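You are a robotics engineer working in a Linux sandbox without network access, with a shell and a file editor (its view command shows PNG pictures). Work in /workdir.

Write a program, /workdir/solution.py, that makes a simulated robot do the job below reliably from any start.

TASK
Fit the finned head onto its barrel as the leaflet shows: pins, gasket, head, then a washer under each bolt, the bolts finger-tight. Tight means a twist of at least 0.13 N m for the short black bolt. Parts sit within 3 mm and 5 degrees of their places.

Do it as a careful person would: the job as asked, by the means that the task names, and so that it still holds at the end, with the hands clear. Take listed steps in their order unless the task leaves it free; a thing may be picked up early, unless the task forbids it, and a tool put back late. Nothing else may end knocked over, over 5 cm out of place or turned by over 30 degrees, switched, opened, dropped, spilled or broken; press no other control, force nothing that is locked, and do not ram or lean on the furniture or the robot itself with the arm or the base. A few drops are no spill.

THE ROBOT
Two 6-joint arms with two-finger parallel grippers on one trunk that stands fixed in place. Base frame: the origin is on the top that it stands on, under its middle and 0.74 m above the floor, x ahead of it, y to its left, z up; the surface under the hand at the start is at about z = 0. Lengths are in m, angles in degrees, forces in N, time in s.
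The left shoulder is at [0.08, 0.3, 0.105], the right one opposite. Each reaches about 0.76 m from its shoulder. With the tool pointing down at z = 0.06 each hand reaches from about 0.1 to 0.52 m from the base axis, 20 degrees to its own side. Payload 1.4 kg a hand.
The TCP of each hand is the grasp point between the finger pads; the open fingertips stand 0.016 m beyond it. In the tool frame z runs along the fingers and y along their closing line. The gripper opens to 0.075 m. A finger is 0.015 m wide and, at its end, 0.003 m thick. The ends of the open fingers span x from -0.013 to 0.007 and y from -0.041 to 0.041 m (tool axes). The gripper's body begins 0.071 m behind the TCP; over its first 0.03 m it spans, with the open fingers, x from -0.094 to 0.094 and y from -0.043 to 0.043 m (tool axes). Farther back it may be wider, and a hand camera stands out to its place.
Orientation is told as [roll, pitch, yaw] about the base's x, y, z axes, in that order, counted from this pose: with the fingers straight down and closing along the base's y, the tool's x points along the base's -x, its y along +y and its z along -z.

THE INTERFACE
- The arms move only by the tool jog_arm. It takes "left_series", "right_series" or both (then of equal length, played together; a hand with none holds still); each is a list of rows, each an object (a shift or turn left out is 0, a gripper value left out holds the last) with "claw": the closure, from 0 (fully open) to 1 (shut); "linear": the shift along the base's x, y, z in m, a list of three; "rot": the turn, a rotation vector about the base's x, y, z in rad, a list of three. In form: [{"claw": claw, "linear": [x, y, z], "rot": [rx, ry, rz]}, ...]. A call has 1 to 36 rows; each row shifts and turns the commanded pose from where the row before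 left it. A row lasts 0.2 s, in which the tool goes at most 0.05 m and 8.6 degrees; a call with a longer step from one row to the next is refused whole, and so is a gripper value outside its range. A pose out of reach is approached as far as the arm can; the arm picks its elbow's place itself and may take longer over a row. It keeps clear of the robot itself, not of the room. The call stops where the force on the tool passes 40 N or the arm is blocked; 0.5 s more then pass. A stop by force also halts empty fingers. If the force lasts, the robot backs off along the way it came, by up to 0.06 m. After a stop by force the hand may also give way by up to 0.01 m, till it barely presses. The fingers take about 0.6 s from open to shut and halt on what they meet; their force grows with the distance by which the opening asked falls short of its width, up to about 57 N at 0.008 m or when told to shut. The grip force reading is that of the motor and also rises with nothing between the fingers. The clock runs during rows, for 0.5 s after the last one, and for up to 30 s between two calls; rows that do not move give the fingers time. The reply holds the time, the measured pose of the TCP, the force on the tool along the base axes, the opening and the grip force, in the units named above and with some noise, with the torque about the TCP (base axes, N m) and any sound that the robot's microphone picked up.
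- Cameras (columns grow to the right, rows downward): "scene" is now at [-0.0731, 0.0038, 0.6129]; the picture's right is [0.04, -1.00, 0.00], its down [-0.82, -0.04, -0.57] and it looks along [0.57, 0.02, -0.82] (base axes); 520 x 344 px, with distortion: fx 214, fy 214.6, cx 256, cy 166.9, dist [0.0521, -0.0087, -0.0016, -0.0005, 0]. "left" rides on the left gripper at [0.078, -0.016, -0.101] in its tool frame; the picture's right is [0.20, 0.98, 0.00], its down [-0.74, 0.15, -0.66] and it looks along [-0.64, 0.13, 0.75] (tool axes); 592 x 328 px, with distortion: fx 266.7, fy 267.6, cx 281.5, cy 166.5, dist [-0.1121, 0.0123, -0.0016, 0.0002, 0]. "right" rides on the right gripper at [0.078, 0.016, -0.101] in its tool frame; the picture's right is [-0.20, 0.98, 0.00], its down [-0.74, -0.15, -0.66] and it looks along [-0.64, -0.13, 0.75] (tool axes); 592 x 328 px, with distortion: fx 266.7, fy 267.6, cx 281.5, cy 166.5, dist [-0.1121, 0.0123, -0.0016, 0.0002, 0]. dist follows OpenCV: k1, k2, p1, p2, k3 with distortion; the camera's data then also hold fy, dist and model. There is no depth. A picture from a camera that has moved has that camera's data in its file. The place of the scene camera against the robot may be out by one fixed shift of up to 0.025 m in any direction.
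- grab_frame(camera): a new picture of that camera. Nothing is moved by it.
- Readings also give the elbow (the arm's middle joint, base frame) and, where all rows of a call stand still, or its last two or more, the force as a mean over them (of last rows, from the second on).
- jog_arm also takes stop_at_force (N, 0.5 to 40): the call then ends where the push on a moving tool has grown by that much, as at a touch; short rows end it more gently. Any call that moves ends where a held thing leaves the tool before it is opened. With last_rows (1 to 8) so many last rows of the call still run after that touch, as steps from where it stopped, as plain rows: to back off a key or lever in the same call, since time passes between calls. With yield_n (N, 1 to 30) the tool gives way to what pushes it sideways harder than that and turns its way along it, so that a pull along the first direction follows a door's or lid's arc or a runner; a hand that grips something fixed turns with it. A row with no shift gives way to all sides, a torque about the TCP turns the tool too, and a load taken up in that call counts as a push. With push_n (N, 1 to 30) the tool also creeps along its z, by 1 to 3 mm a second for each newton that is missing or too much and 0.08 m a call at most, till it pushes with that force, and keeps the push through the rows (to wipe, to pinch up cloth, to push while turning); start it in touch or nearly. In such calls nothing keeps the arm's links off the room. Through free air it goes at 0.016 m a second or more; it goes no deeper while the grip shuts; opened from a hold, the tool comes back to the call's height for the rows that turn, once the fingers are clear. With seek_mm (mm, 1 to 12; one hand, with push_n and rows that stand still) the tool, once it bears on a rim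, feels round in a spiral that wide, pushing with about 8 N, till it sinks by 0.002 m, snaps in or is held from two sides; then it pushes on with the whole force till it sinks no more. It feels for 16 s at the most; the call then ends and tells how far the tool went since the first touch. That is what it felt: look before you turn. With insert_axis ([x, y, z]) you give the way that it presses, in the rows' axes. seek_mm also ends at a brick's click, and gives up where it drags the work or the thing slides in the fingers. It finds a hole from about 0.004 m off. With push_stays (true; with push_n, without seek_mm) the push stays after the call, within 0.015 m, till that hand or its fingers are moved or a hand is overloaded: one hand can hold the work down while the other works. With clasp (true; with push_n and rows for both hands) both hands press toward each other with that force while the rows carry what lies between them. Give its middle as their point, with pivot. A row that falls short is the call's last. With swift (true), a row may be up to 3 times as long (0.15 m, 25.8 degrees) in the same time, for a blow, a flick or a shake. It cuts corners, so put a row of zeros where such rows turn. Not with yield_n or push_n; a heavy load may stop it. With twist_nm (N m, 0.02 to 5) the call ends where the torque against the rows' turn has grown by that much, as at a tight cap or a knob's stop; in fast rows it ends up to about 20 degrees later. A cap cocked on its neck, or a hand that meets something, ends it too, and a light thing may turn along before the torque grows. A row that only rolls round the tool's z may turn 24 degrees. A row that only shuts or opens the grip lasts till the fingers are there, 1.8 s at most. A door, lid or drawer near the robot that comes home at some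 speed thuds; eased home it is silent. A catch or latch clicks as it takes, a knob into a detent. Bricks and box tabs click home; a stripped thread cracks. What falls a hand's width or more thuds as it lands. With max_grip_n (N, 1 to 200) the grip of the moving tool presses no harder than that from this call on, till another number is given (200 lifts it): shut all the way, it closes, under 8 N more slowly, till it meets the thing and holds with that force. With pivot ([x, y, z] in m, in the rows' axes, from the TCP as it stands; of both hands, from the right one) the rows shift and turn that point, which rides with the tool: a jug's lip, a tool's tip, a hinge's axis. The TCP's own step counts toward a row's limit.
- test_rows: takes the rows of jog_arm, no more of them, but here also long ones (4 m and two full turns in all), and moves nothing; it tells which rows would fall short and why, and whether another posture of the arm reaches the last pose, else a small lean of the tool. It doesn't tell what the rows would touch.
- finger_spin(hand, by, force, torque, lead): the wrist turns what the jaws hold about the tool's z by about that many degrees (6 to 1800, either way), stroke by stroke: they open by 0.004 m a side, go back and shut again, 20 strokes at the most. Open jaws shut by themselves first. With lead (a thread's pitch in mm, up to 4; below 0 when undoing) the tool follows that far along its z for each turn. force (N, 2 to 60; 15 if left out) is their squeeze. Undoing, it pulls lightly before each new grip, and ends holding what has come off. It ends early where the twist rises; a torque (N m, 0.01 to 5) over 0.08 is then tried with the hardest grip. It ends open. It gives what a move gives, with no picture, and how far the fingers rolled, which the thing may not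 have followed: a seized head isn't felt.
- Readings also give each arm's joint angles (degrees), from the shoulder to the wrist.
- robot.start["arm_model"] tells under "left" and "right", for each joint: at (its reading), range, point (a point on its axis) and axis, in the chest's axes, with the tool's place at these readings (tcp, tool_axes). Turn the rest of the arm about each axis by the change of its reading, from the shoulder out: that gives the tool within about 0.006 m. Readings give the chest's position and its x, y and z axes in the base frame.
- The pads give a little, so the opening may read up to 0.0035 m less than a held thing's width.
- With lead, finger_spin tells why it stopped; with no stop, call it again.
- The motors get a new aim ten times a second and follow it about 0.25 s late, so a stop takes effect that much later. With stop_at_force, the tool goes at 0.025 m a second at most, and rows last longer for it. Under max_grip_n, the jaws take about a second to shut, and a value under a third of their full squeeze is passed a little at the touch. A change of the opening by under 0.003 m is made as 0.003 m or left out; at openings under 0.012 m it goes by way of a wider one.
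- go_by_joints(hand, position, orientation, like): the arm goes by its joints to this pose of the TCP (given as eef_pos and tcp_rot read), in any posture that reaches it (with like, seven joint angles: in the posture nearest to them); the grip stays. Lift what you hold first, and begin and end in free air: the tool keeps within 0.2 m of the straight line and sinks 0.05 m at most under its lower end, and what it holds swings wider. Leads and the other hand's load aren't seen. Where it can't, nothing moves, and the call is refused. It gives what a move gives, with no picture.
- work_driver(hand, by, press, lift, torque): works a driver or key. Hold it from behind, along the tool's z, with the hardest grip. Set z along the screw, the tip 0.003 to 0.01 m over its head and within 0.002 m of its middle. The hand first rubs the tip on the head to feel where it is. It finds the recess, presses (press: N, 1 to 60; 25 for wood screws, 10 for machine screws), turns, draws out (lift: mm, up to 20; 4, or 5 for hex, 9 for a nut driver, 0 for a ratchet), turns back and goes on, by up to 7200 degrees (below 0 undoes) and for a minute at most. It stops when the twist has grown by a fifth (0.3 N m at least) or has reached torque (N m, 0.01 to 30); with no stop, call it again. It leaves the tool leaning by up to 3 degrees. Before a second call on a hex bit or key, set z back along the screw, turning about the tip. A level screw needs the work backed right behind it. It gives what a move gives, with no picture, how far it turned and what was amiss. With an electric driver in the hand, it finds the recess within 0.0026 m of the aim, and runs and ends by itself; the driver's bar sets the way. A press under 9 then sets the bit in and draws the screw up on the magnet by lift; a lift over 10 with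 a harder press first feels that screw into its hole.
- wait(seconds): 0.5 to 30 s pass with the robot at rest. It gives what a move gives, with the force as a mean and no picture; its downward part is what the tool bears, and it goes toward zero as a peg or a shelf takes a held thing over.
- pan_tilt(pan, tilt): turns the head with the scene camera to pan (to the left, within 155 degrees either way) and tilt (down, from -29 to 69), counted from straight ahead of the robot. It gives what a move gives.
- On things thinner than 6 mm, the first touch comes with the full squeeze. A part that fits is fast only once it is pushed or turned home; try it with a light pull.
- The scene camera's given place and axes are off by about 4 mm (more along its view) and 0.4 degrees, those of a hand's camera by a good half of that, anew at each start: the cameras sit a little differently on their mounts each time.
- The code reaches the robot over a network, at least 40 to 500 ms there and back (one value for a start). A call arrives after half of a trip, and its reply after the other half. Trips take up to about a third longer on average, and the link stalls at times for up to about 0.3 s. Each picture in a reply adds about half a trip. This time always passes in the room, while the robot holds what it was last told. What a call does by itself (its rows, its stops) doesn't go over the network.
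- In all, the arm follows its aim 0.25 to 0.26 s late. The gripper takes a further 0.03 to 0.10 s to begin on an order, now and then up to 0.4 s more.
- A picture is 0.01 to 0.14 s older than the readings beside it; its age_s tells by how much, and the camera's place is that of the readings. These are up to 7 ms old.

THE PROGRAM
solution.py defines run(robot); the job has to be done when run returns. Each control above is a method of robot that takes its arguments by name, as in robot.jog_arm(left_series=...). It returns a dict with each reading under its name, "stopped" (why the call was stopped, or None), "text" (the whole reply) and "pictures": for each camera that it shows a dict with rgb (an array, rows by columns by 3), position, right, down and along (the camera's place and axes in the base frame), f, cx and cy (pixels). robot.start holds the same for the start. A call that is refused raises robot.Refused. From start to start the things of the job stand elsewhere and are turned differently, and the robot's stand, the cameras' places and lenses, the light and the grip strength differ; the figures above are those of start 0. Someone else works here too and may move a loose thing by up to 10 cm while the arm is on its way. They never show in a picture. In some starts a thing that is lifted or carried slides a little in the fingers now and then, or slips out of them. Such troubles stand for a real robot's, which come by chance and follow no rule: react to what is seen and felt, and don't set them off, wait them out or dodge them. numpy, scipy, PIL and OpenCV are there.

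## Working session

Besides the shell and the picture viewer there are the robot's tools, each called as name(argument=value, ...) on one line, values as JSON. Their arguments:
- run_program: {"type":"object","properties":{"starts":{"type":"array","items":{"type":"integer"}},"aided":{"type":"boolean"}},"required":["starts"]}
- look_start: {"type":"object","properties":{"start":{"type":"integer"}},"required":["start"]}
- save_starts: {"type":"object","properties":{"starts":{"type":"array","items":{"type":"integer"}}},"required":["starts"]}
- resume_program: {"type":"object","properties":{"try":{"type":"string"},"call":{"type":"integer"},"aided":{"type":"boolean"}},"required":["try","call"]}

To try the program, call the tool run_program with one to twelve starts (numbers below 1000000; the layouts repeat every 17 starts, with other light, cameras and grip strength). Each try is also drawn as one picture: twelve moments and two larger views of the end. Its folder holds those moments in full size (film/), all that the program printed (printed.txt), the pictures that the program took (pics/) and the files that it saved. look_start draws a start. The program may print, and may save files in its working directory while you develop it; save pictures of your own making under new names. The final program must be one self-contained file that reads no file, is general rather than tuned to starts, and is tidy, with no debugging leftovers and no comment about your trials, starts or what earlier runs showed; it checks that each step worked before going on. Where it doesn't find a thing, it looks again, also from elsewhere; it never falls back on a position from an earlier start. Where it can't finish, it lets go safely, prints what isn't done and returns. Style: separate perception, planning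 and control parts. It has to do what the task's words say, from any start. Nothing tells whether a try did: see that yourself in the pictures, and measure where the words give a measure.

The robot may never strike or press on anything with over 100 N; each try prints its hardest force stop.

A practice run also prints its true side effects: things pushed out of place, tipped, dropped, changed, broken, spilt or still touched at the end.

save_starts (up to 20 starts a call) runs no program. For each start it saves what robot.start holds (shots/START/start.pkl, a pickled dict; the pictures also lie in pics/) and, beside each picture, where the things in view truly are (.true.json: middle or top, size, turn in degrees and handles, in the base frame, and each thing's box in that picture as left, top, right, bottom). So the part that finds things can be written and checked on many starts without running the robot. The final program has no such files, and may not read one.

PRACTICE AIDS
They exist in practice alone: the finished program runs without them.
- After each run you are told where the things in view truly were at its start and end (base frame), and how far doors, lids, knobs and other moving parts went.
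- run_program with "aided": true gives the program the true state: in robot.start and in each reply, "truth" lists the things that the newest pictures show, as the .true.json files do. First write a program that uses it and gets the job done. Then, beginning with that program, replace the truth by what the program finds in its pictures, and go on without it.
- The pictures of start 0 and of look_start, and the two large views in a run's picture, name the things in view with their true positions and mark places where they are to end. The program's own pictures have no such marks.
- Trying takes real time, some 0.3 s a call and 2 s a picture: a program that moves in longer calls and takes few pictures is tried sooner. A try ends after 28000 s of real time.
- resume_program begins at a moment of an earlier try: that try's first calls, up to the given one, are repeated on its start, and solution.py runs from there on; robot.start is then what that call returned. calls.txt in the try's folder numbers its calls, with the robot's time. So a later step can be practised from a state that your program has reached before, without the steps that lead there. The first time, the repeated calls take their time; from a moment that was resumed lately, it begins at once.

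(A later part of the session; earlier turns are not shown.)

```bash
cd /workdir/dev; cat sum.sh; for s in 125 126 127 128 129 130 131 132 133 134 135 136; do echo "== $s"; grep -E "INJECT|trying again|GAVE|Error|=====.* $|end;" ../runs/051_start$s/out.txt | cut -c1-110 | sed 's/trying again, because/  ->/' ; done
```

```text
#!/bin/bash
# sum.sh RUN [starts] : troubles only
cd /workdir/runs; R=$1; shift
for d in ${@:-$(ls -d ${R}_* | sed 's/.*start//')}; do f=${R}_start$d/out.txt; echo "-- $d: $(tail -1 $f | cut -c1-60)"
awk '/=====/{step=$(NF-1)" "$NF} /^\[[0-9]/{n=$1} /trying again|GAVE UP|Error|giving up|\[stop\].*(force|block|robot)/{print "  " n " " step ": " substr($0,1,130)} /^   at \[/{gsub(/[\[\]\047(),]/,""); print "       " substr($0,16,120)}' $f | sed 's/trying again, because//' | uniq | grep -v "^       " | head -${N:-8}; done
== 125
[350 772s c74] INJECT drop bolt share 0.65
   [stop] 351 jog_arm INJECTED: the held thing left the tool
  -> the arm INJECTED: the held thing left the tool
[386 866s c87] INJECT drop bolt share 0.51
   [stop] 387 jog_arm INJECTED: the held thing left the tool
  -> the arm INJECTED: the held thing left the tool
[420 975s c103] INJECT drop bolt share 0.38
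   [stop] 421 jog_arm INJECTED: the held thing left the tool
  -> the arm INJECTED: the held thing left the tool
[454 1083s c125] INJECT drop bolt share 0.64
   [stop] 455 jog_arm INJECTED: the held thing left the tool
  -> the arm INJECTED: the held thing left the tool
[558 1362s c157] end; real 1867 s
== 126
[66 158s c24] INJECT drop pin share 0.82
   [stop] 67 jog_arm INJECTED: the held thing left the tool
  -> the arm INJECTED: the held thing left the tool
[96 235s c34] INJECT drop pin share 0.74
   [stop] 97 jog_arm INJECTED: the held thing left the tool
  -> the arm INJECTED: the held thing left the tool
  -> the gasket isn't seen in the hand
  -> the arm stopped in row 8 (left hand): the held thing left the tool
[318 691s c74] INJECT drop washer share 0.62
   [stop] 319 jog_arm INJECTED: the held thing left the tool
  -> the arm INJECTED: the held thing left the tool
[343 758s c86] INJECT drop washer share 0.23
   [stop] 344 jog_arm INJECTED: the held thing left the tool
  -> the arm INJECTED: the held thing left the tool
[368 817s c99] INJECT drop washer share 0.53
   [stop] 369 jog_arm INJECTED: the held thing left the tool
  -> the arm INJECTED: the held thing left the tool
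[477 1042s c127] end; real 1389 s
== 127
[66 156s c23] INJECT drop pin share 0.62
   [stop] 67 jog_arm INJECTED: the held thing left the tool
  -> the arm INJECTED: the held thing left the tool
[125 301s c48] INJECT drop pin share 0.77
   [stop] 126 jog_arm INJECTED: the held thing left the tool
  -> the arm INJECTED: the held thing left the tool
  -> a pin isn't where it was
  -> a pin isn't where it was
  -> a pin isn't where it was
  -> the fingers didn't close on the pin as planned
  -> a pin isn't where it was
  -> the fingers didn't close on the pin as planned
  -> the pin isn't on its seat
[567 1349s c171] INJECT drop washer share 0.39
   [stop] 568 jog_arm INJECTED: the held thing left the tool
  -> the arm INJECTED: the held thing left the tool
  -> a washer isn't where it was
[620 1479s c198] INJECT drop washer share 0.92
   [stop] 621 jog_arm INJECTED: the held thing left the tool
  -> the arm INJECTED: the held thing left the tool
[649 1563s c211] INJECT drop washer share 0.34
   [stop] 650 jog_arm INJECTED: the held thing left the tool
  -> the arm INJECTED: the held thing left the tool
<run_path>.Trouble: the arm INJECTED: the held thing left the tool
AssertionError: too many retries
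[650 1568s c211] end; real 1859 s
== 128
[308 725s c71] INJECT drop bolt share 0.17
   [stop] 309 jog_arm INJECTED: the held thing left the tool
  -> the arm INJECTED: the held thing left the tool
[341 824s c86] INJECT drop bolt share 0.35
   [stop] 342 jog_arm INJECTED: the held thing left the tool
  -> the arm INJECTED: the held thing left the tool
[374 917s c100] INJECT drop bolt share 0.63
   [stop] 375 jog_arm INJECTED: the held thing left the tool
  -> the arm INJECTED: the held thing left the tool
[429 1078s c126] INJECT drop bolt share 0.86
   [stop] 430 jog_arm INJECTED: the held thing left the tool
  -> the arm INJECTED: the held thing left the tool
[616 1606s c234] end; real 2106 s
== 129
[294 579s c84] INJECT drop bolt share 0.66
   [stop] 295 jog_arm INJECTED: the held thing left the tool
  -> the arm INJECTED: the held thing left the tool
[323 670s c117] INJECT drop bolt share 0.47
   [stop] 324 jog_arm INJECTED: the held thing left the tool
  -> the arm INJECTED: the held thing left the tool
[353 768s c148] INJECT drop bolt share 0.79
   [stop] 354 jog_arm INJECTED: the held thing left the tool
  -> the arm INJECTED: the held thing left the tool
[402 888s c177] INJECT drop bolt share 0.83
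   [stop] 403 jog_arm INJECTED: the held thing left the tool
  -> the arm INJECTED: the held thing left the tool
[580 1346s c274] end; real 1900 s
== 130
[65 151s c22] INJECT drop pin share 0.61
   [stop] 66 jog_arm INJECTED: the held thing left the tool
  -> the arm INJECTED: the held thing left the tool
[92 208s c29] INJECT drop pin share 0.35
   [stop] 93 jog_arm INJECTED: the held thing left the tool
  -> the arm INJECTED: the held thing left the tool
  -> the pin isn't on its seat
  -> a pin isn't where it was
  -> a pin isn't where it was
  -> a pin isn't where it was
  -> a pin isn't where it was
  -> no grip reaches the pin
  -> a pin isn't where it was
  -> no grip reaches the pin
[930 2366s c310] GAVE UP a pin is nowhere to be found
[932 2374s c310] end; real 2435 s
== 131
[99 216s c23] INJECT drop pin share 0.97
   [stop] 100 jog_arm INJECTED: the held thing left the tool
  -> the arm INJECTED: the held thing left the tool
[131 296s c33] INJECT drop pin share 0.27
   [stop] 132 jog_arm INJECTED: the held thing left the tool
  -> the arm INJECTED: the held thing left the tool
[289 634s c76] INJECT drop washer share 0.80
   [stop] 290 jog_arm INJECTED: the held thing left the tool
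  -> the arm INJECTED: the held thing left the tool
[326 740s c91] INJECT drop washer share 0.40
   [stop] 327 jog_arm INJECTED: the held thing left the tool
  -> the arm INJECTED: the held thing left the tool
[359 814s c102] INJECT drop washer share 0.76
   [stop] 360 jog_arm INJECTED: the held thing left the tool
  -> the arm INJECTED: the held thing left the tool
  -> the hand doesn't get to the washer
  -> the hand doesn't get to the washer
  -> the hand doesn't get to the washer
  -> the hand doesn't get to the washer
  -> the hand doesn't get to the washer
  -> the hand doesn't get to the washer
  -> the hand doesn't get to the washer
  -> the hand doesn't get to the washer
AssertionError: too many retries
[516 1210s c160] end; real 1542 s
== 132
[309 573s c58] INJECT drop bolt share 0.80
   [stop] 310 jog_arm INJECTED: the held thing left the tool
  -> the arm INJECTED: the held thing left the tool
  -> a bolt isn't where it was
  -> a bolt isn't where it was
[455 935s c140] INJECT drop bolt share 0.49
   [stop] 456 jog_arm INJECTED: the held thing left the tool
  -> the arm INJECTED: the held thing left the tool
  -> the arm stopped in row 11 (right hand): the held thing left the tool
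  -> no grip reaches the bolt
  -> no grip reaches the bolt
  -> no grip reaches the bolt
  -> no grip reaches the bolt
[886 2153s c328] GAVE UP a bolt is nowhere to be found
[887 2161s c329] end; real 2465 s
== 133
[292 570s c78] INJECT drop bolt share 0.56
   [stop] 293 jog_arm INJECTED: the held thing left the tool
  -> the arm INJECTED: the held thing left the tool
[324 653s c91] INJECT drop bolt share 0.23
   [stop] 325 jog_arm INJECTED: the held thing left the tool
  -> the arm INJECTED: the held thing left the tool
[421 849s c123] INJECT drop bolt share 0.20
   [stop] 422 jog_arm INJECTED: the held thing left the tool
  -> the arm INJECTED: the held thing left the tool
[482 998s c148] INJECT drop bolt share 0.60
   [stop] 483 jog_arm INJECTED: the held thing left the tool
  -> the arm INJECTED: the held thing left the tool
  -> a bolt isn't where it was
[615 1322s c197] end; real 1690 s
== 134
[294 558s c56] INJECT drop bolt share 0.54
   [stop] 295 jog_arm INJECTED: the held thing left the tool
  -> the arm INJECTED: the held thing left the tool
[325 669s c106] INJECT drop bolt share 0.67
   [stop] 326 jog_arm INJECTED: the held thing left the tool
  -> the arm INJECTED: the held thing left the tool
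[353 751s c130] INJECT drop bolt share 0.72
   [stop] 354 jog_arm INJECTED: the held thing left the tool
  -> the arm INJECTED: the held thing left the tool
[567 1373s c219] GAVE UP a bolt is nowhere to be found
[568 1379s c219] end; real 1682 s
== 135
[289 537s c63] INJECT drop bolt share 0.59
   [stop] 290 jog_arm INJECTED: the held thing left the tool
  -> the arm INJECTED: the held thing left the tool
[323 638s c82] INJECT drop bolt share 0.68
   [stop] 324 jog_arm INJECTED: the held thing left the tool
  -> the arm INJECTED: the held thing left the tool
  -> a bolt isn't where it was
[386 818s c126] INJECT drop bolt share 0.65
   [stop] 387 jog_arm INJECTED: the held thing left the tool
  -> the arm INJECTED: the held thing left the tool
[419 923s c163] INJECT drop bolt share 0.97
   [stop] 420 jog_arm INJECTED: the held thing left the tool
  -> the arm INJECTED: the held thing left the tool
  -> no grip reaches the bolt
  -> no grip reaches the bolt
  -> no grip reaches the bolt
  -> no grip reaches the bolt
  -> no grip reaches the bolt
[803 1935s c346] GAVE UP a bolt is nowhere to be found
[804 1942s c346] end; real 2328 s
== 136
[65 149s c21] INJECT drop pin share 0.41
   [stop] 66 jog_arm INJECTED: the held thing left the tool
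  -> the arm INJECTED: the held thing left the tool
[120 252s c30] INJECT drop pin share 0.63
   [stop] 121 jog_arm INJECTED: the held thing left the tool
  -> the arm INJECTED: the held thing left the tool
  -> a pin isn't where it was
  -> a pin isn't where it was
  -> a pin isn't where it was
  -> the fingers didn't close on the pin as planned
  -> a pin isn't where it was
  -> the arm stopped in row 8 (right hand): the held thing left the tool
  -> no grip reaches the pin
  -> a pin isn't where it was
  -> a pin isn't where it was
[343 867s c171] GAVE UP it went wrong again and again
[344 872s c171] end; real 1131 s
```

```bash
cd /workdir/dev; grep -vE "^   at \[|register|view merit" ../runs/051_start136/out.txt | sed -n '/===== 1 pin/,$p' | cut -c1-190 | head -90
```

```text
[106 228s c28] ===== 1 pin 1
[106 228s c28] PLAN pin left cost 0.1  at [371.61 286.36  36.43] tilt 25 -> 25
[108 232s c29]    confirm 0.76 [ 0.38 -0.07 -0.14] {vs true [-0.5 -0.4  0.2] tilt 0}
[110 235s c29]    confirm 0.93 [ 0.24  0.25 -0.12] {vs true [-0.4 -0.2  0.1] tilt 0}
[115 243s c29]    at grip [-0.01 -0.35  0.58  0.31 -0.07  0.41] F [0.6 0.1 0.3]
[116 245s c29]    gripped 0.0086
[120 252s c30] INJECT drop pin share 0.63
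   [stop] 121 jog_arm INJECTED: the held thing left the tool
trying again, because the arm INJECTED: the held thing left the tool
[131 279s c33]    inspect pin score 0.33 shown 1.00 [-0.64  0.05 -1.98 -0.09 -0.23 -0.  ] {vs true [82.1 25.3 -2. ] tilt 0}
[131 279s c33]    darkness 0.82
[139 299s c37]    candidate pin 0.66 [413.    90.42   4.8 ] L {vs true [-0.5 -0.3 -0.3] tilt 90}
[139 299s c48] PLAN pin left cost 11.9 detour at [413.    90.42   4.8 ] tilt 0 -> 40
[141 315s c48]    confirm 0.21 [-0.14  0.18 -0.  ] {vs true [-1.3 -0.3 -0.3] tilt 90}
trying again, because a pin isn't where it was
[151 341s c50]    candidate pin 0.73 [413.51  90.91   5.26] L {vs true [0.  0.2 0.1] tilt 90}
[151 341s c62] PLAN pin left cost 9.8 detour at [413.51  90.91   5.26] tilt -0 -> 40
[153 357s c62]    confirm 0.32 [-0.59 -0.23 -0.02] {vs true [-1.  -0.1  0.1] tilt 90}
trying again, because a pin isn't where it was
[162 378s c64]    candidate pin 0.65 [413.95  90.95   4.86] L {vs true [ 0.5  0.2 -0.3] tilt 90}
[162 378s c76] PLAN pin left cost 10.7 detour at [413.95  90.95   4.86] tilt 0 -> 40
[164 395s c76]    confirm 0.00 [0. 0. 0.] {vs true [ 0.5  0.2 -0.3] tilt 90}
trying again, because a pin isn't where it was
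[189 457s c83]    candidate pin 0.61 [ 449.75 -175.45   50.02]  {vs true [  36.3 -266.2   44.9] tilt 90}
[230 554s c95]    candidate pin 0.70 [ 380.06 -243.88   19.72] L {vs true [  97.6 -306.6  -70.4] tilt 0}
[230 554s c95]    candidate pin 0.63 [ 194.07 -143.52    1.45] L {vs true [ -88.4 -206.2  -88.7] tilt 0}
[230 554s c97] PLAN pin right cost 3.6  at [ 380.06 -243.88   19.72] tilt 45 -> -45
[232 562s c97]    confirm 0.43 [1.74 0.12 0.08] {vs true [  99.3 -306.4  -70.4] tilt 0}
[234 565s c97]    confirm 0.53 [ 0.41 -0.01 -0.17] {vs true [  99.7 -306.   -70.7] tilt 0}
[237 570s c97]    at grip [-0.   -0.49  0.78 -0.01  0.25 -0.06] F [-0.3  0.9 -0.9]
[238 572s c97]    gripped 0.0003
trying again, because the fingers didn't close on the pin as planned
[266 635s c106]    candidate pin 0.62 [ 315.88 -250.84   17.7 ] L {vs true [  33.4 -313.5  -72.4] tilt 0}
[266 635s c108] PLAN pin right cost 6.3  at [ 315.88 -250.84   17.7 ] tilt -6 -> 60
[268 644s c109]    confirm 0.21 [ 1.63 -0.6   0.11] {vs true [  34.4 -313.7  -72.4] tilt 0}
trying again, because a pin isn't where it was
[277 664s c112]    candidate pin 0.70 [ 307.44 -294.19   12.96] L {vs true [  25.  -356.9  -77.2] tilt 0}
[277 664s c112]    candidate pin 0.62 [ 373.61 -291.52   21.88] L {vs true [  91.1 -354.2  -68.2] tilt 0}
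[277 664s c114] PLAN pin right cost 6.4  at [ 307.44 -294.19   12.96] tilt 45 -> -45
[279 678s c118]    confirm 0.37 [-0.33 -0.43 -0.28] {vs true [  24.6 -357.6  -77.4] tilt 0}
[281 681s c118]    confirm 0.46 [ 1.46  0.   -0.62] {vs true [  26.1 -357.4  -78.2] tilt 0}
[286 688s c119]    hindered [ 0.   -0.1   0.    1.64  0.51  0.    0.    0.    0.   -0.82  0.    0.  ] F [-1.  -0.2  2.2]
[286 688s c119]    at grip [ 1.25 -0.25  0.73 -0.04  0.11 -0.23] F [-1.  -0.2  2.2]
[287 690s c119]    gripped 0.0077
   [stop] 291 jog_arm stopped in row 8 (right hand): the held thing left the tool; the commanded pose is now the measured one
trying again, because the arm stopped in row 8 (right hand): the held thing left the tool
[313 754s c126]    candidate pin 0.64 [ 380.99 -255.     14.17] L {vs true [  98.5 -317.7  -75.9] tilt 0}
trying again, because no grip reaches the pin
[329 799s c135]    candidate pin 0.65 [289.25 -55.96  13.08] L {vs true [   6.8 -118.7  -77. ] tilt 0}
[329 799s c153] PLAN pin right cost 7.0 detour at [289.25 -55.96  13.08] tilt -10 -> 40
[331 823s c153]    confirm 0.11 [-1.34  0.48 -0.05] {vs true [   6.1 -118.4  -77.1] tilt 0}
trying again, because a pin isn't where it was
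[340 844s c156]    candidate pin 0.73 [299.33 -70.47  15.21] L {vs true [  16.8 -133.2  -74.9] tilt 0}
[340 844s c171] PLAN pin right cost 6.9 detour at [299.33 -70.47  15.21] tilt 1 -> 0
[342 864s c171]    confirm 0.23 [-0.01  0.06 -0.04] {vs true [  17.1 -133.2  -74.9] tilt 0}
trying again, because a pin isn't where it was
[343 867s c171] GAVE UP it went wrong again and again
[344 872s c171] end; real 1131 s
```

```bash
cd /workdir/dev; cat m/f_plan.py m/f_grip.py
```

```text
# ---------------------------------------------------------------- planning: room to move

def skin(corners, spacing):
    """Points all over the surface of a convex body."""
    points = []
    for a, b, c in corners[ConvexHull(corners).simplices]:
        n = int(np.ceil(max(norm(a - b), norm(b - c), norm(c - a)) / spacing))
        points += [a + (b - a) * i / n + (c - a) * j / n for i in range(n + 1) for j in range(n + 1 - i)]
    points = np.array(points)
    _, first = np.unique(np.rint(points / (0.8 * spacing)), axis=0, return_index=True)
    return np.vstack([corners, points[first]])


FINGER_SKIN = np.vstack([skin(FINGER_HULLS[0], 0.004), skin(FINGER_HULLS[1], 0.009)])
BODY_SKIN = np.vstack([skin(box_corners((-0.094, 0.008), (-0.043, 0.043), (-0.071, -0.101)), 0.018),
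                       skin(box_corners((-0.078, -0.01), (-0.034, 0.034), (-0.101, -0.2)), 0.025),
                       skin(box_corners((0, 0.075), (-0.025, 0.025), (-0.115, -0.135)), 0.025)])
WRIST_SKIN = place(turn(1, 90), np.vstack([ring(z, 0.03, 14) for z in (0.04, 0.055, 0.07, 0.085)] + [ring(0.085, 0.015, 6)]))
CAMERA_SKIN = skin(box_corners((-0.022, 0.022), (-0.022, 0.022), (-0.025, 0.002)), 0.012)
TABLE = Block.on(np.eye(4), 0.3, 0, -0.2, 0, 1.5, 1.5)
MAST = Block.rod(np.zeros(3), np.array([-0.05, 0, 0.65]), 0.05)
PARKED = np.array([-25, -5, 75, 80, 90, 0.0])
RANDOM = np.random.default_rng(0)
ARMS_APART = 0.038     # the robot itself stops arms that come too near each other


def arm_blocks(kin, q, width, margin=0.0):
    """An arm from its foot to its hand, as obstacles."""
    frames = kin.true_links(q)
    joints, hand = [f[:3, 3] for f in frames], frames[-1]
    blocks = [Block.rod(kin.base, kin.base + 0.1 * Z, 0.06), Block.rod(joints[1], joints[2], 0.045),
              Block.rod(joints[2], joints[3], 0.055), Block.rod(joints[3], joints[4], 0.045),
              Block.on(hand, 0.008, 0, -0.2, -0.075, 0.105, 0.055),
              Block.on(hand, -0.035, 0, -0.075, -0.035, 0.043, max(width / 2 + 0.026, 0.055)),
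              Block.on(hand, -0.02, 0, -0.035, -0.012, 0.027, width / 2 + 0.017),
              Block.on(hand, -0.01, 0, -0.012, 0.003, 0.017, width / 2 + 0.007),
              Block.on(hand, -0.003, 0, 0.003, 0.015, 0.01, width / 2 + 0.004),
              Block.rod(joints[4], place(frames[4], 0.06 * X), 0.03)]
    for block in blocks:
        block.margin = margin
    return blocks


class Room:
    """Tells how much room an arm has among obstacles, and finds it ways between them."""
    AMPLE = 0.07

    def __init__(self, kin, blocks, width, load=None):
        self.kin, self.blocks, self.load = kin, list(blocks), load
        self.fingers = np.vstack(both_fingers(FINGER_SKIN, width))
        self.body = np.vstack([BODY_SKIN, place(kin.nominal_mount, CAMERA_SKIN)])
        self.inverses, self.halves = np.array([b.inverse for b in self.blocks]), np.array([b.half for b in self.blocks])
        self.margins = np.array([b.margin for b in self.blocks])

    def gaps(self, points, ample=AMPLE):
        """The least distance of these points from each obstacle."""
        middle = points.mean(0)
        beyond = np.abs(self.inverses[:, :3] @ np.r_[middle, 1]) - self.halves
        near = norm(np.maximum(beyond, 0), axis=1) < norm(points - middle, axis=1).max() + ample + self.margins
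        return np.array([min(b.distance(points).min() - b.margin, ample) if n else ample for b, n in zip(self.blocks, near)])

    def all_gaps(self, q, ample=AMPLE):
        """The room of fingers, hand, limbs and load at each obstacle, and of the hand at its own arm."""
        frames = self.kin.true_links(q)
        joints = np.array([f[:3, 3] for f in frames])
        limbs = np.vstack([np.linspace(joints[2], joints[3], 7), joints[4:5]])
        fingers = place(frames[-1], self.fingers)
        body = np.vstack([place(frames[-1], self.body), place(frames[4], WRIST_SKIN)])
        own = [Block.rod(self.kin.base, self.kin.base + 0.1 * Z, 0.06), Block.rod(joints[1], joints[2], 0.045)]
        outreach = place(inv(frames[1]), joints[4])[0] - 0.02     # the wrist keeps off the first joint's axis
        gaps = [self.gaps(fingers, ample), self.gaps(body, ample), self.gaps(limbs, ample + 0.05) - 0.05,
                [min(b.distance(np.vstack([body, fingers[::20]])).min() + 0.01, ample) for b in own], [min(outreach, ample)]]
        if self.load is not None:
            gaps.append(self.gaps(place(frames[-1], self.load), ample))
        return np.concatenate(gaps)

    def round_all(self, q, ample=AMPLE):
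        return self.all_gaps(q, ample).min()

    def strain(self, pose, lift):
        """How tight and awkward it is for the hand to come down to a pose; infinite where it can't."""
        fingers = np.minimum(*[self.gaps(place(shift(0, 0, up) @ pose, self.fingers), 0.005) for up in (0, 0.008)])
        if fingers.min() < -0.0012:
            return np.inf
        q, above = self.kin.solve(pose, 4, 1), self.kin.solve(shift(0, 0, lift) @ pose, 3, 1)
        if q is None or above is None:
            return np.inf
        rest = self.all_gaps(q, 0.02)[len(self.blocks):]
        if rest.min() < 0.004:
            return np.inf
        limits = np.clip(1 - np.minimum(q - LOWER, UPPER - q) / 15, 0, 1)
        awkward = np.array([max(0, q[0] - 60) / 40, min(0, q[1]) / 40, (q[4] - 90) / 82, q[5] / 200])
        return (2 * ((1 - fingers / 0.005) ** 3).sum() + 2 * ((1 - np.minimum(rest, 0.02) / 0.02) ** 2).sum()
                + limits @ limits + awkward @ awkward)

    def passes(self, way, wanted):
        """Whether a way keeps the wanted room, save where one of its ends is tighter."""
        ends = [(self.kin.true(q)[:3, 3], self.all_gaps(q, wanted + 0.003) - 0.002) for q in (way[0], way[-1])]
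        for a, b in zip(way, way[1:]):
            count = int(np.abs(b - a).max() / 2.0) + 2
            for share in sorted(np.linspace(0, 1, count), key=lambda s: abs(s - 0.5)):
                q = a + (b - a) * share
                point = self.kin.true(q)[:3, 3]
                least = np.min([gaps + 0.2 * norm(point - end) for end, gaps in ends], 0)
                if (self.all_gaps(q, wanted + 0.003) < np.minimum(least, wanted)).any():
                    return False
        return True

    def plain_ways(self, start, goal):
        for up, down in sorted(itertools.product((0, 6, 14, 25, 40), repeat=2), key=sum):
            yield [self.lifted(start, up), self.lifted(goal, down)]
        for lift in (0, 10):
            yield [self.lifted(start, lift), np.r_[start[0], PARKED[1:]], np.r_[goal[0], PARKED[1:]], self.lifted(goal, lift)]

    def roundabout_ways(self, start, goal):
        for _ in range(150):
            blend = RANDOM.dirichlet((1, 1, 1), 6)
            via = np.clip((blend * np.c_[start, goal, PARKED]).sum(1) + RANDOM.normal(0, 8, 6), LOWER + 5, UPPER - 5)
            if self.round_all(via) > 0.02:
                yield [self.lifted(start, RANDOM.choice((0, 8))), via, self.lifted(goal, RANDOM.choice((0, 8)))]

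    def route(self, start, goal, wanted=0.025, thorough=False):
        """Joint waypoints from start to goal, lifting the arm or going round where the direct way is tight."""
        kinds = [(self.plain_ways, wanted), (self.plain_ways, 0.55 * wanted)]
        kinds += [(self.roundabout_ways, 0.55 * wanted), (self.plain_ways, 0.005), (self.roundabout_ways, 0.005)] * thorough
        for ways, room in kinds:
            for middle in ways(start, goal):
                way = [start, *middle, goal]
                if self.passes(way, room):
                    return [b for a, b in zip(way, way[1:]) if np.abs(b - a).max() > 0] or [goal]
        raise NoRoom("no free way for the arm")

    @staticmethod
    def lifted(q, angle):
        return np.clip(q - angle * np.array([0, 0.75, 0.25, 0, 0, 0]), np.minimum(LOWER + 3, q), np.maximum(UPPER - 3, q))


# ---------------------------------------------------------------- planning: where to look from

def azimuth(kin, point):
    return np.arctan2(point[1] - kin.base[1], point[0] - kin.base[0]) / DEG


def viewpoints(kin, targets, distances, tilts, count=250, swing=90):
    """Joints, and the camera's pose at them, for many looks at one of the targets."""
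    for _ in range(count):
        point = targets[RANDOM.integers(len(targets))]
        pose = (turn(2, azimuth(kin, point) + RANDOM.uniform(-swing, swing)) @ turn(0, RANDOM.uniform(-25, 25))
                @ tool_pose((0, 0, 0), 0, RANDOM.uniform(*tilts)))
        sight = place(pose @ kin.mount @ turn(0, RANDOM.uniform(2, 22)), Z * RANDOM.uniform(*distances))
        q = kin.solve(shift(*(point - sight)) @ pose, 4, 1)
        if q is not None:
            yield q, kin.true(q) @ kin.mount


class Coverage:
    """Counts from how many directions the spots of an area have been seen well."""
    WORTH = np.array([1, 0.8, 0.45, 0.1])

    def __init__(self, spots, weights, blocks):
        self.spots, self.weights, self.blocks = spots, weights, blocks
        self.count, self.rays = np.zeros(len(spots)), []

    def news(self, lens, camera):
        rays = camera[:3, 3] - self.spots
        good = view_of(lens, camera, self.spots, self.blocks) & (unit(rays)[:, 2] > 0.5)
        fresh = np.min([np.ones(len(rays))] + [norm(unit(rays) - old, axis=1) / 0.45 for old in self.rays], 0)
        return good * fresh * np.clip((0.46 - norm(rays, axis=1)) / 0.16, 0, 1), np.where(good[:, None], unit(rays), 9)

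    def gain(self, lens, camera):
        worth = np.interp(self.count, range(len(self.WORTH)), self.WORTH)
        return (self.news(lens, camera)[0] * worth) @ self.weights / self.weights.sum()

    def add(self, picture):
        news, rays = self.news(picture, picture.pose)
        self.count += news
        self.rays.append(rays)


# ---------------------------------------------------------------- planning: grips

PAD = np.array([(x, 0, z) for z in np.arange(3, 15.5, 0.5) for x in np.arange(6, -16, -0.5)
                if z < 14.4 + 0.16 * x and x > -6.5 - 0.88 * (13.5 - z)]) * MM
HOVER, SPIN_OPENING, DETOUR_COST = 0.06, 0.031, 1.5

# Where the parts belong, counted from the barrel; the bolts as they rest before they are turned.
HEAD_TOP = GASKET_THICKNESS + BOSS_HEIGHT
TIGHT_BOLT_Z, LOOSE_BOLT_RISE, THREAD_LEAD = HEAD_TOP + WASHER_THICKNESS - SHANK_LENGTH, 0.0065, 0.0015
SEATS = {"pin": [shift(x, y, -PIN_DEPTH) for x, y in PIN_HOLES],
         "gasket": [shift(0, 0, GASKET_THICKNESS)], "head": [shift(0, 0, GASKET_THICKNESS)],
         "washer": [shift(x, y, HEAD_TOP) for x, y in BOLT_HOLES],
         "bolt": [shift(x, y, TIGHT_BOLT_Z + LOOSE_BOLT_RISE) for x, y in BOLT_HOLES]}
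# How high over its seat a part first meets the stack, and how high over it the fingers let go.
FITTING = {"pin": (0.012, 0.0), "gasket": (0.012, 0.005), "head": (0.01, 0.0), "washer": (0.0, 0.001),
           "bolt": (0.0385, 0.008)}


class Grip:
    """A way to hold a part: the hand's pose in the part's frame, its opening before, the width after, and a cost.

    The open hand may come down a little aside, so that one finger fits between the part and a wall.
    """

    def __init__(self, pose, opening, width, cost=0.0, aside=0.0):
        self.pose, self.opening, self.width, self.cost = pose, opening, width, cost
        self.open_pose = pose @ shift(0, aside, 0)


def pinch(lean, floor, top, depth=1.0):
    """The hand leaning on a round part, its fingertips down to a floor and at most a depth past the part's axis."""
    pose, side = tool_pose((0, 0, 0), 0, lean), np.sign(lean)
    pad = place(pose, PAD)
    rise = floor - pad[:, 2].min()
    past = pad[:, 0] * side
    return shift(-side * max(past[pad[:, 2] + rise < top].mean(), past.max() - depth), 0, rise) @ pose


def end_grips(floor, top, opening, width, depths, blind_cost):
    """Grips on a rod's upper end; with the hand leaning backward, its camera looks along the rod and misses the tip."""
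    upright_grips = [Grip(pinch(lean, floor, top), opening, width, abs(lean - 22) / 60) for lean in (5, 15, 25, 35)]
    return upright_grips + [Grip(pinch(lean, floor, top, depth), opening, width, cost + 0.4 * k) for k, depth in enumerate(depths)
                            for lean, cost in ((44, 0.5), (52, 0.6), (60, 0.9), (-36, blind_cost), (-45, blind_cost))]


def side_grips(name, places, opening, width):
    """Grips across a rod that lies, good only for laying it down elsewhere."""
    grips = [Grip(shift(0, 0, s) @ turn(1, -90) @ tool_pose((0, 0, 0), heading, lean) @ shift(-0.002 * (lean > 0), 0, -0.011),
                  opening, width, k / 10 + abs(lean) / 100)
             for k, s in enumerate(places) for heading in (0, 180) for lean in (0, -12, 20)]
    shut, body = np.vstack(both_fingers(FINGER_SKIN, width + 0.003)), Thing(name, np.eye(4)).blocks()
    grips = [grip for grip in grips if min(block.distance(place(grip.pose, shut)).min() for block in body) > 0]
    return grips + [Grip(grip.pose, opening, width, grip.cost + 1.2, aside) for grip in grips for aside in (-0.0035, 0.0035)]


def length_grips(length):
    """Grips on both ends of a rod that lies, for where its sides can't be got at."""
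    return [Grip(shift(0, 0, length / 2) @ turn(1, -90) @ tool_pose((0, 0, 0), heading, lean) @ shift(-x, 0, -z),
                 length + 0.012, length - 0.001, 0.8 + lean / 80)
            for heading in (90, 270) for lean, x, z in ((0, 0, 0.011), (20, 0.002, 0.012), (40, 0.0042, 0.0127))]


# Where the fingers take the gasket, one in its bore and one outside: the place, the width there and the hand's heading.
GASKET_HOLDS = [(x, y, width, heading + half_turn) for half_turn in (0, 180)
                for x, y, width, heading in ((0.0414, -0.003, 0.028, 90), (-0.0414, -0.003, 0.028, 90), (0, 0.0394, 0.024, 0))]
# For a gasket that lies flat on something, which the fingertips touch before they close.
FLAT_GRIPS = [Grip(upright(x, y, 0, heading) @ pinch(lean, -0.0008, 0.001), 0.043, width, 2 + abs(lean) / 20)
              for lean in (-6, 4, 14, 24) for x, y, width, heading in GASKET_HOLDS]
GRIPS = {"pin": end_grips(0.0135, PIN_LENGTH, 0.02, 0.0085, (0.0038,), 1.2),
         "bolt": end_grips(0.049, BOLT_LENGTH, 0.028, 0.0177, (0.008, 0.006), 4.5),
         "washer": [Grip(pinch(lean, floor, WASHER_THICKNESS), 0.032, 0.022, cost + lean / 25)
                    for lean in (0, 8, 16, 24, 32) for floor, cost in ((-0.0013, 0), (0.0012, 0.8))],
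         "gasket": [Grip(tool_pose((x, y, -0.001), heading, lean) @ shift(0.002, 0, -0.0095), 0.043, width, abs(lean - 12) / 60)
                    for lean in (0, 10, 20, 30) for x, y, width, heading in GASKET_HOLDS] + FLAT_GRIPS,
         "head": [Grip(tool_pose((0, 0, 0.046), heading, lean) @ shift(*-PINCH), 0.044, 0.0274, abs(lean - 22) / 60)
                  for lean in (5, 15, 25, 33) for heading in range(0, 360, 15)]}
DETOUR_GRIPS = {"head": GRIPS["head"], "washer": GRIPS["washer"], "gasket": [],
                "pin": side_grips("pin", (0.012,), 0.019, 0.0085) + length_grips(PIN_LENGTH) + GRIPS["pin"][4:],
                "bolt": side_grips("bolt", (0.029, 0.022, 0.015, 0.008), 0.018, 0.008) + side_grips("bolt", (0.056,), 0.028, 0.0177)
                + length_grips(BOLT_LENGTH) + GRIPS["bolt"][4:]}


def like_poses(name, pose):
    """The poses in which a part looks the same."""
    if name in FRONTS:
        return [pose]
    ends = [np.eye(4)] if name == "bolt" else [np.eye(4), shift(0, 0, BODIES[name][0][3]) @ turn(1, 180)]
    return [pose @ end @ turn(2, spin) for end in ends for spin in range(0, 360, 10)]


class Transfer:
    """A plan for one arm to take a part with a grip and to set it down: on its seat or, as a detour, at a rest."""

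    def __init__(self, arm, grip, start, goal, cost, rest=None):
        self.arm, self.grip, self.start, self.goal, self.cost = arm, grip, start, goal, cost
        self.rest, self.held = rest, inv(grip.pose)


class GripPlanner:
    """Chooses how an arm takes and sets down a part among the given obstacles."""

    def __init__(self, arm, name, seat, blocks, failed=()):
        self.arm, self.name, self.seat, self.blocks, self.failed = arm, name, seat, blocks, failed
        self.rooms, self.settings = {}, {}

    def cost(self, grip):
        """A grip costs more once it has gone wrong, and a little more once anything has with this arm."""
        return grip.cost + sum(0.25 + 0.5 * (plan.grip is grip) for plan in self.failed if plan.arm is self.arm)

    def easiest(self, grip, poses, lift, raised=0.0):
        """The cost of the easiest of a part's poses for a grip, and that pose."""
        if grip.opening not in self.rooms:
            self.rooms[grip.opening] = Room(self.arm.kin, self.blocks, grip.opening)
        room, best = self.rooms[grip.opening], (np.inf, None)
        for pose in poses:
            hand = shift(0, 0, raised) @ pose @ (grip.pose if raised else grip.open_pose)
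            if hand[2, 2] < -0.45 and abs(hand[2, 1]) < 0.37 or self.name == "gasket" and hand[2, 2] < -0.3:
                cost = room.strain(hand, lift) + 5 * hand[2, 1] ** 2
                if cost < best[0]:
                    eye = place(shift(0, 0, 0.03) @ hand, self.arm.kin.mount[:3, 3])
                    cost += 1.5 * (1 - in_sight(eye, place(pose, CORES.get(self.name, [Z * 0.05])) + 0.004 * Z,
                                                self.blocks).mean()) * (raised == 0)
                best = min(best, (cost, pose), key=lambda b: b[0])
        return best

    def taking(self, grip, pose):
        return self.easiest(grip, like_poses(self.name, pose), HOVER)

    def setting(self, grip):
        if grip not in self.settings:
            entry, release = FITTING[self.name]
            self.settings[grip] = self.easiest(grip, like_poses(self.name, self.seat)[:36], entry - release + 0.03, release + 0.003)
        return self.settings[grip]

    def transfer(self, start, limit):
        """The cheapest plan to bring the part from a pose to its seat, if one costs less than a limit."""
        best = None
        for cost, grip in sorted(((self.cost(grip), grip) for grip in GRIPS[self.name]), key=lambda g: g[0]):
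            take, first = self.taking(grip, start) if cost < limit else (np.inf, None)
            put, last = self.setting(grip) if cost + take < limit else (np.inf, None)
            if cost + take + put < limit:
                limit = cost + take + put
                best = Transfer(self.arm, grip, first, last, limit)
        return best

    def free_spots(self, other_arm=None, count=8):
        """Flat places with room round them, the handiest for this arm and the one that follows first."""
        spots = box_corners(np.arange(0.16, 0.47, 0.02), np.arange(-0.42, 0.43, 0.02), [0])
        ground = [block for block in self.blocks if block.corners()[:, 2].max() < 0.01]
        levels = heights(ground, spots[:, None] + ring(0, 0.017 if self.name == "washer" else 0.04, 8))
        spots[:, 2] = levels.max(1)
        room = np.min([block.distance(spots + 0.008 * Z) for block in self.blocks if block not in ground], 0)
        stretch = np.max([np.abs(norm(spots - arm.kin.base, axis=1) - 0.29) for arm in (self.arm, other_arm or self.arm)], 0)
        merit = (np.minimum(room, 0.065) - 0.12 * stretch + 0.005 * (spots[:, 2] > 0)
                 - (np.ptp(levels, axis=1) > 0.001) - (room < 0.04) - (stretch > 0.17))
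        for _ in range(count):
            if merit.max() > -0.5:
                spot = spots[merit.argmax()]
                merit[norm(spots - spot, axis=1) < 0.05] = -1
                yield spot, ground

    def rests(self, start, other_arm):
        """Groups of poses in which a part may be laid down: a large one turned where it is, a small one on a free spot."""
        if self.name in FRONTS:
            near = [block for block in self.blocks if block.corners()[:, 2].max() > start[2, 3] + 0.001]
            for rest in (start @ turn(2, yaw) for yaw in (90, -90, 60, -60, 120, -120, 30, -30, 150, -150)):
                body = skin(Thing(self.name, rest).blocks()[0].corners(), 0.01)
                if min(block.distance(body).min() for block in near) > 0.003:
                    yield [rest]
        else:
            yaws = np.arange(0, 360, 20.0)
            for spot, ground in self.free_spots(other_arm):
                yield lying(self.name, ground, np.tile(spot, (len(yaws), 1)), yaws) if self.name in KEELS else [shift(*spot)]

    def laying(self, grip, rest):
        poses = [rest, rest @ turn(2, 180)] if lies(rest) else like_poses(self.name, rest)[:36]
        return self.easiest(grip, poses, HOVER, 0.002)

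    def detour(self, start, onward_planner, limit):
        """The cheapest plan to lay a part down so that the next planner's arm can take it as its seat needs."""
        least = min(onward_planner.cost(grip) + onward_planner.setting(grip)[0] for grip in GRIPS[self.name])
        takings = [(*self.taking(grip, start), grip) for grip in DETOUR_GRIPS[self.name]
                   if DETOUR_COST + self.cost(grip) + least < limit]
        takings = sorted(((cost + self.cost(grip) + DETOUR_COST, first, grip) for cost, first, grip in takings), key=lambda t: t[0])
        takings, best = [taking for taking in takings if taking[0] + least < limit][:40 if self.name in FRONTS else 8], None
        for rests in self.rests(start, onward_planner.arm) if takings else []:
            for rest in rests:
                onward = onward_planner.transfer(rest, min(limit - takings[0][0], least + 3))
                for take, first, grip in takings if onward else []:
                    put, last = self.laying(grip, rest) if take + onward.cost < limit else (np.inf, None)
                    if take + put + onward.cost < limit:
                        limit = take + put + onward.cost
                        best = Transfer(self.arm, grip, first, last, limit, rest)
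            if best and best.cost < takings[0][0] + least + 1.2:
                break
        return best


def spinning(kin, blocks, top):
    """The cost, the lean and the first and last heading of the best strokes for turning a bolt with its top here."""
    room, headings, best = Room(kin, blocks, SPIN_OPENING), azimuth(kin, top) + np.arange(105, -106, -15), (np.inf,)
    for lean in (6, 13, 20, 27, 34, 41):
        strains = [room.strain(spin_pose(top, heading, lean), 0.03) for heading in headings]
        for steps in (8, 12):
            for k in range(len(headings) - steps):
                cost = max(strains[k:k + steps + 1]) + lean / 30 + 0.3 * (steps == 8)
                best = min(best, (cost, lean, headings[k], headings[k + steps]))
    return best


def spin_pose(top, heading, lean):
    return upright(*top, heading) @ pinch(lean, -0.008, 0)
```

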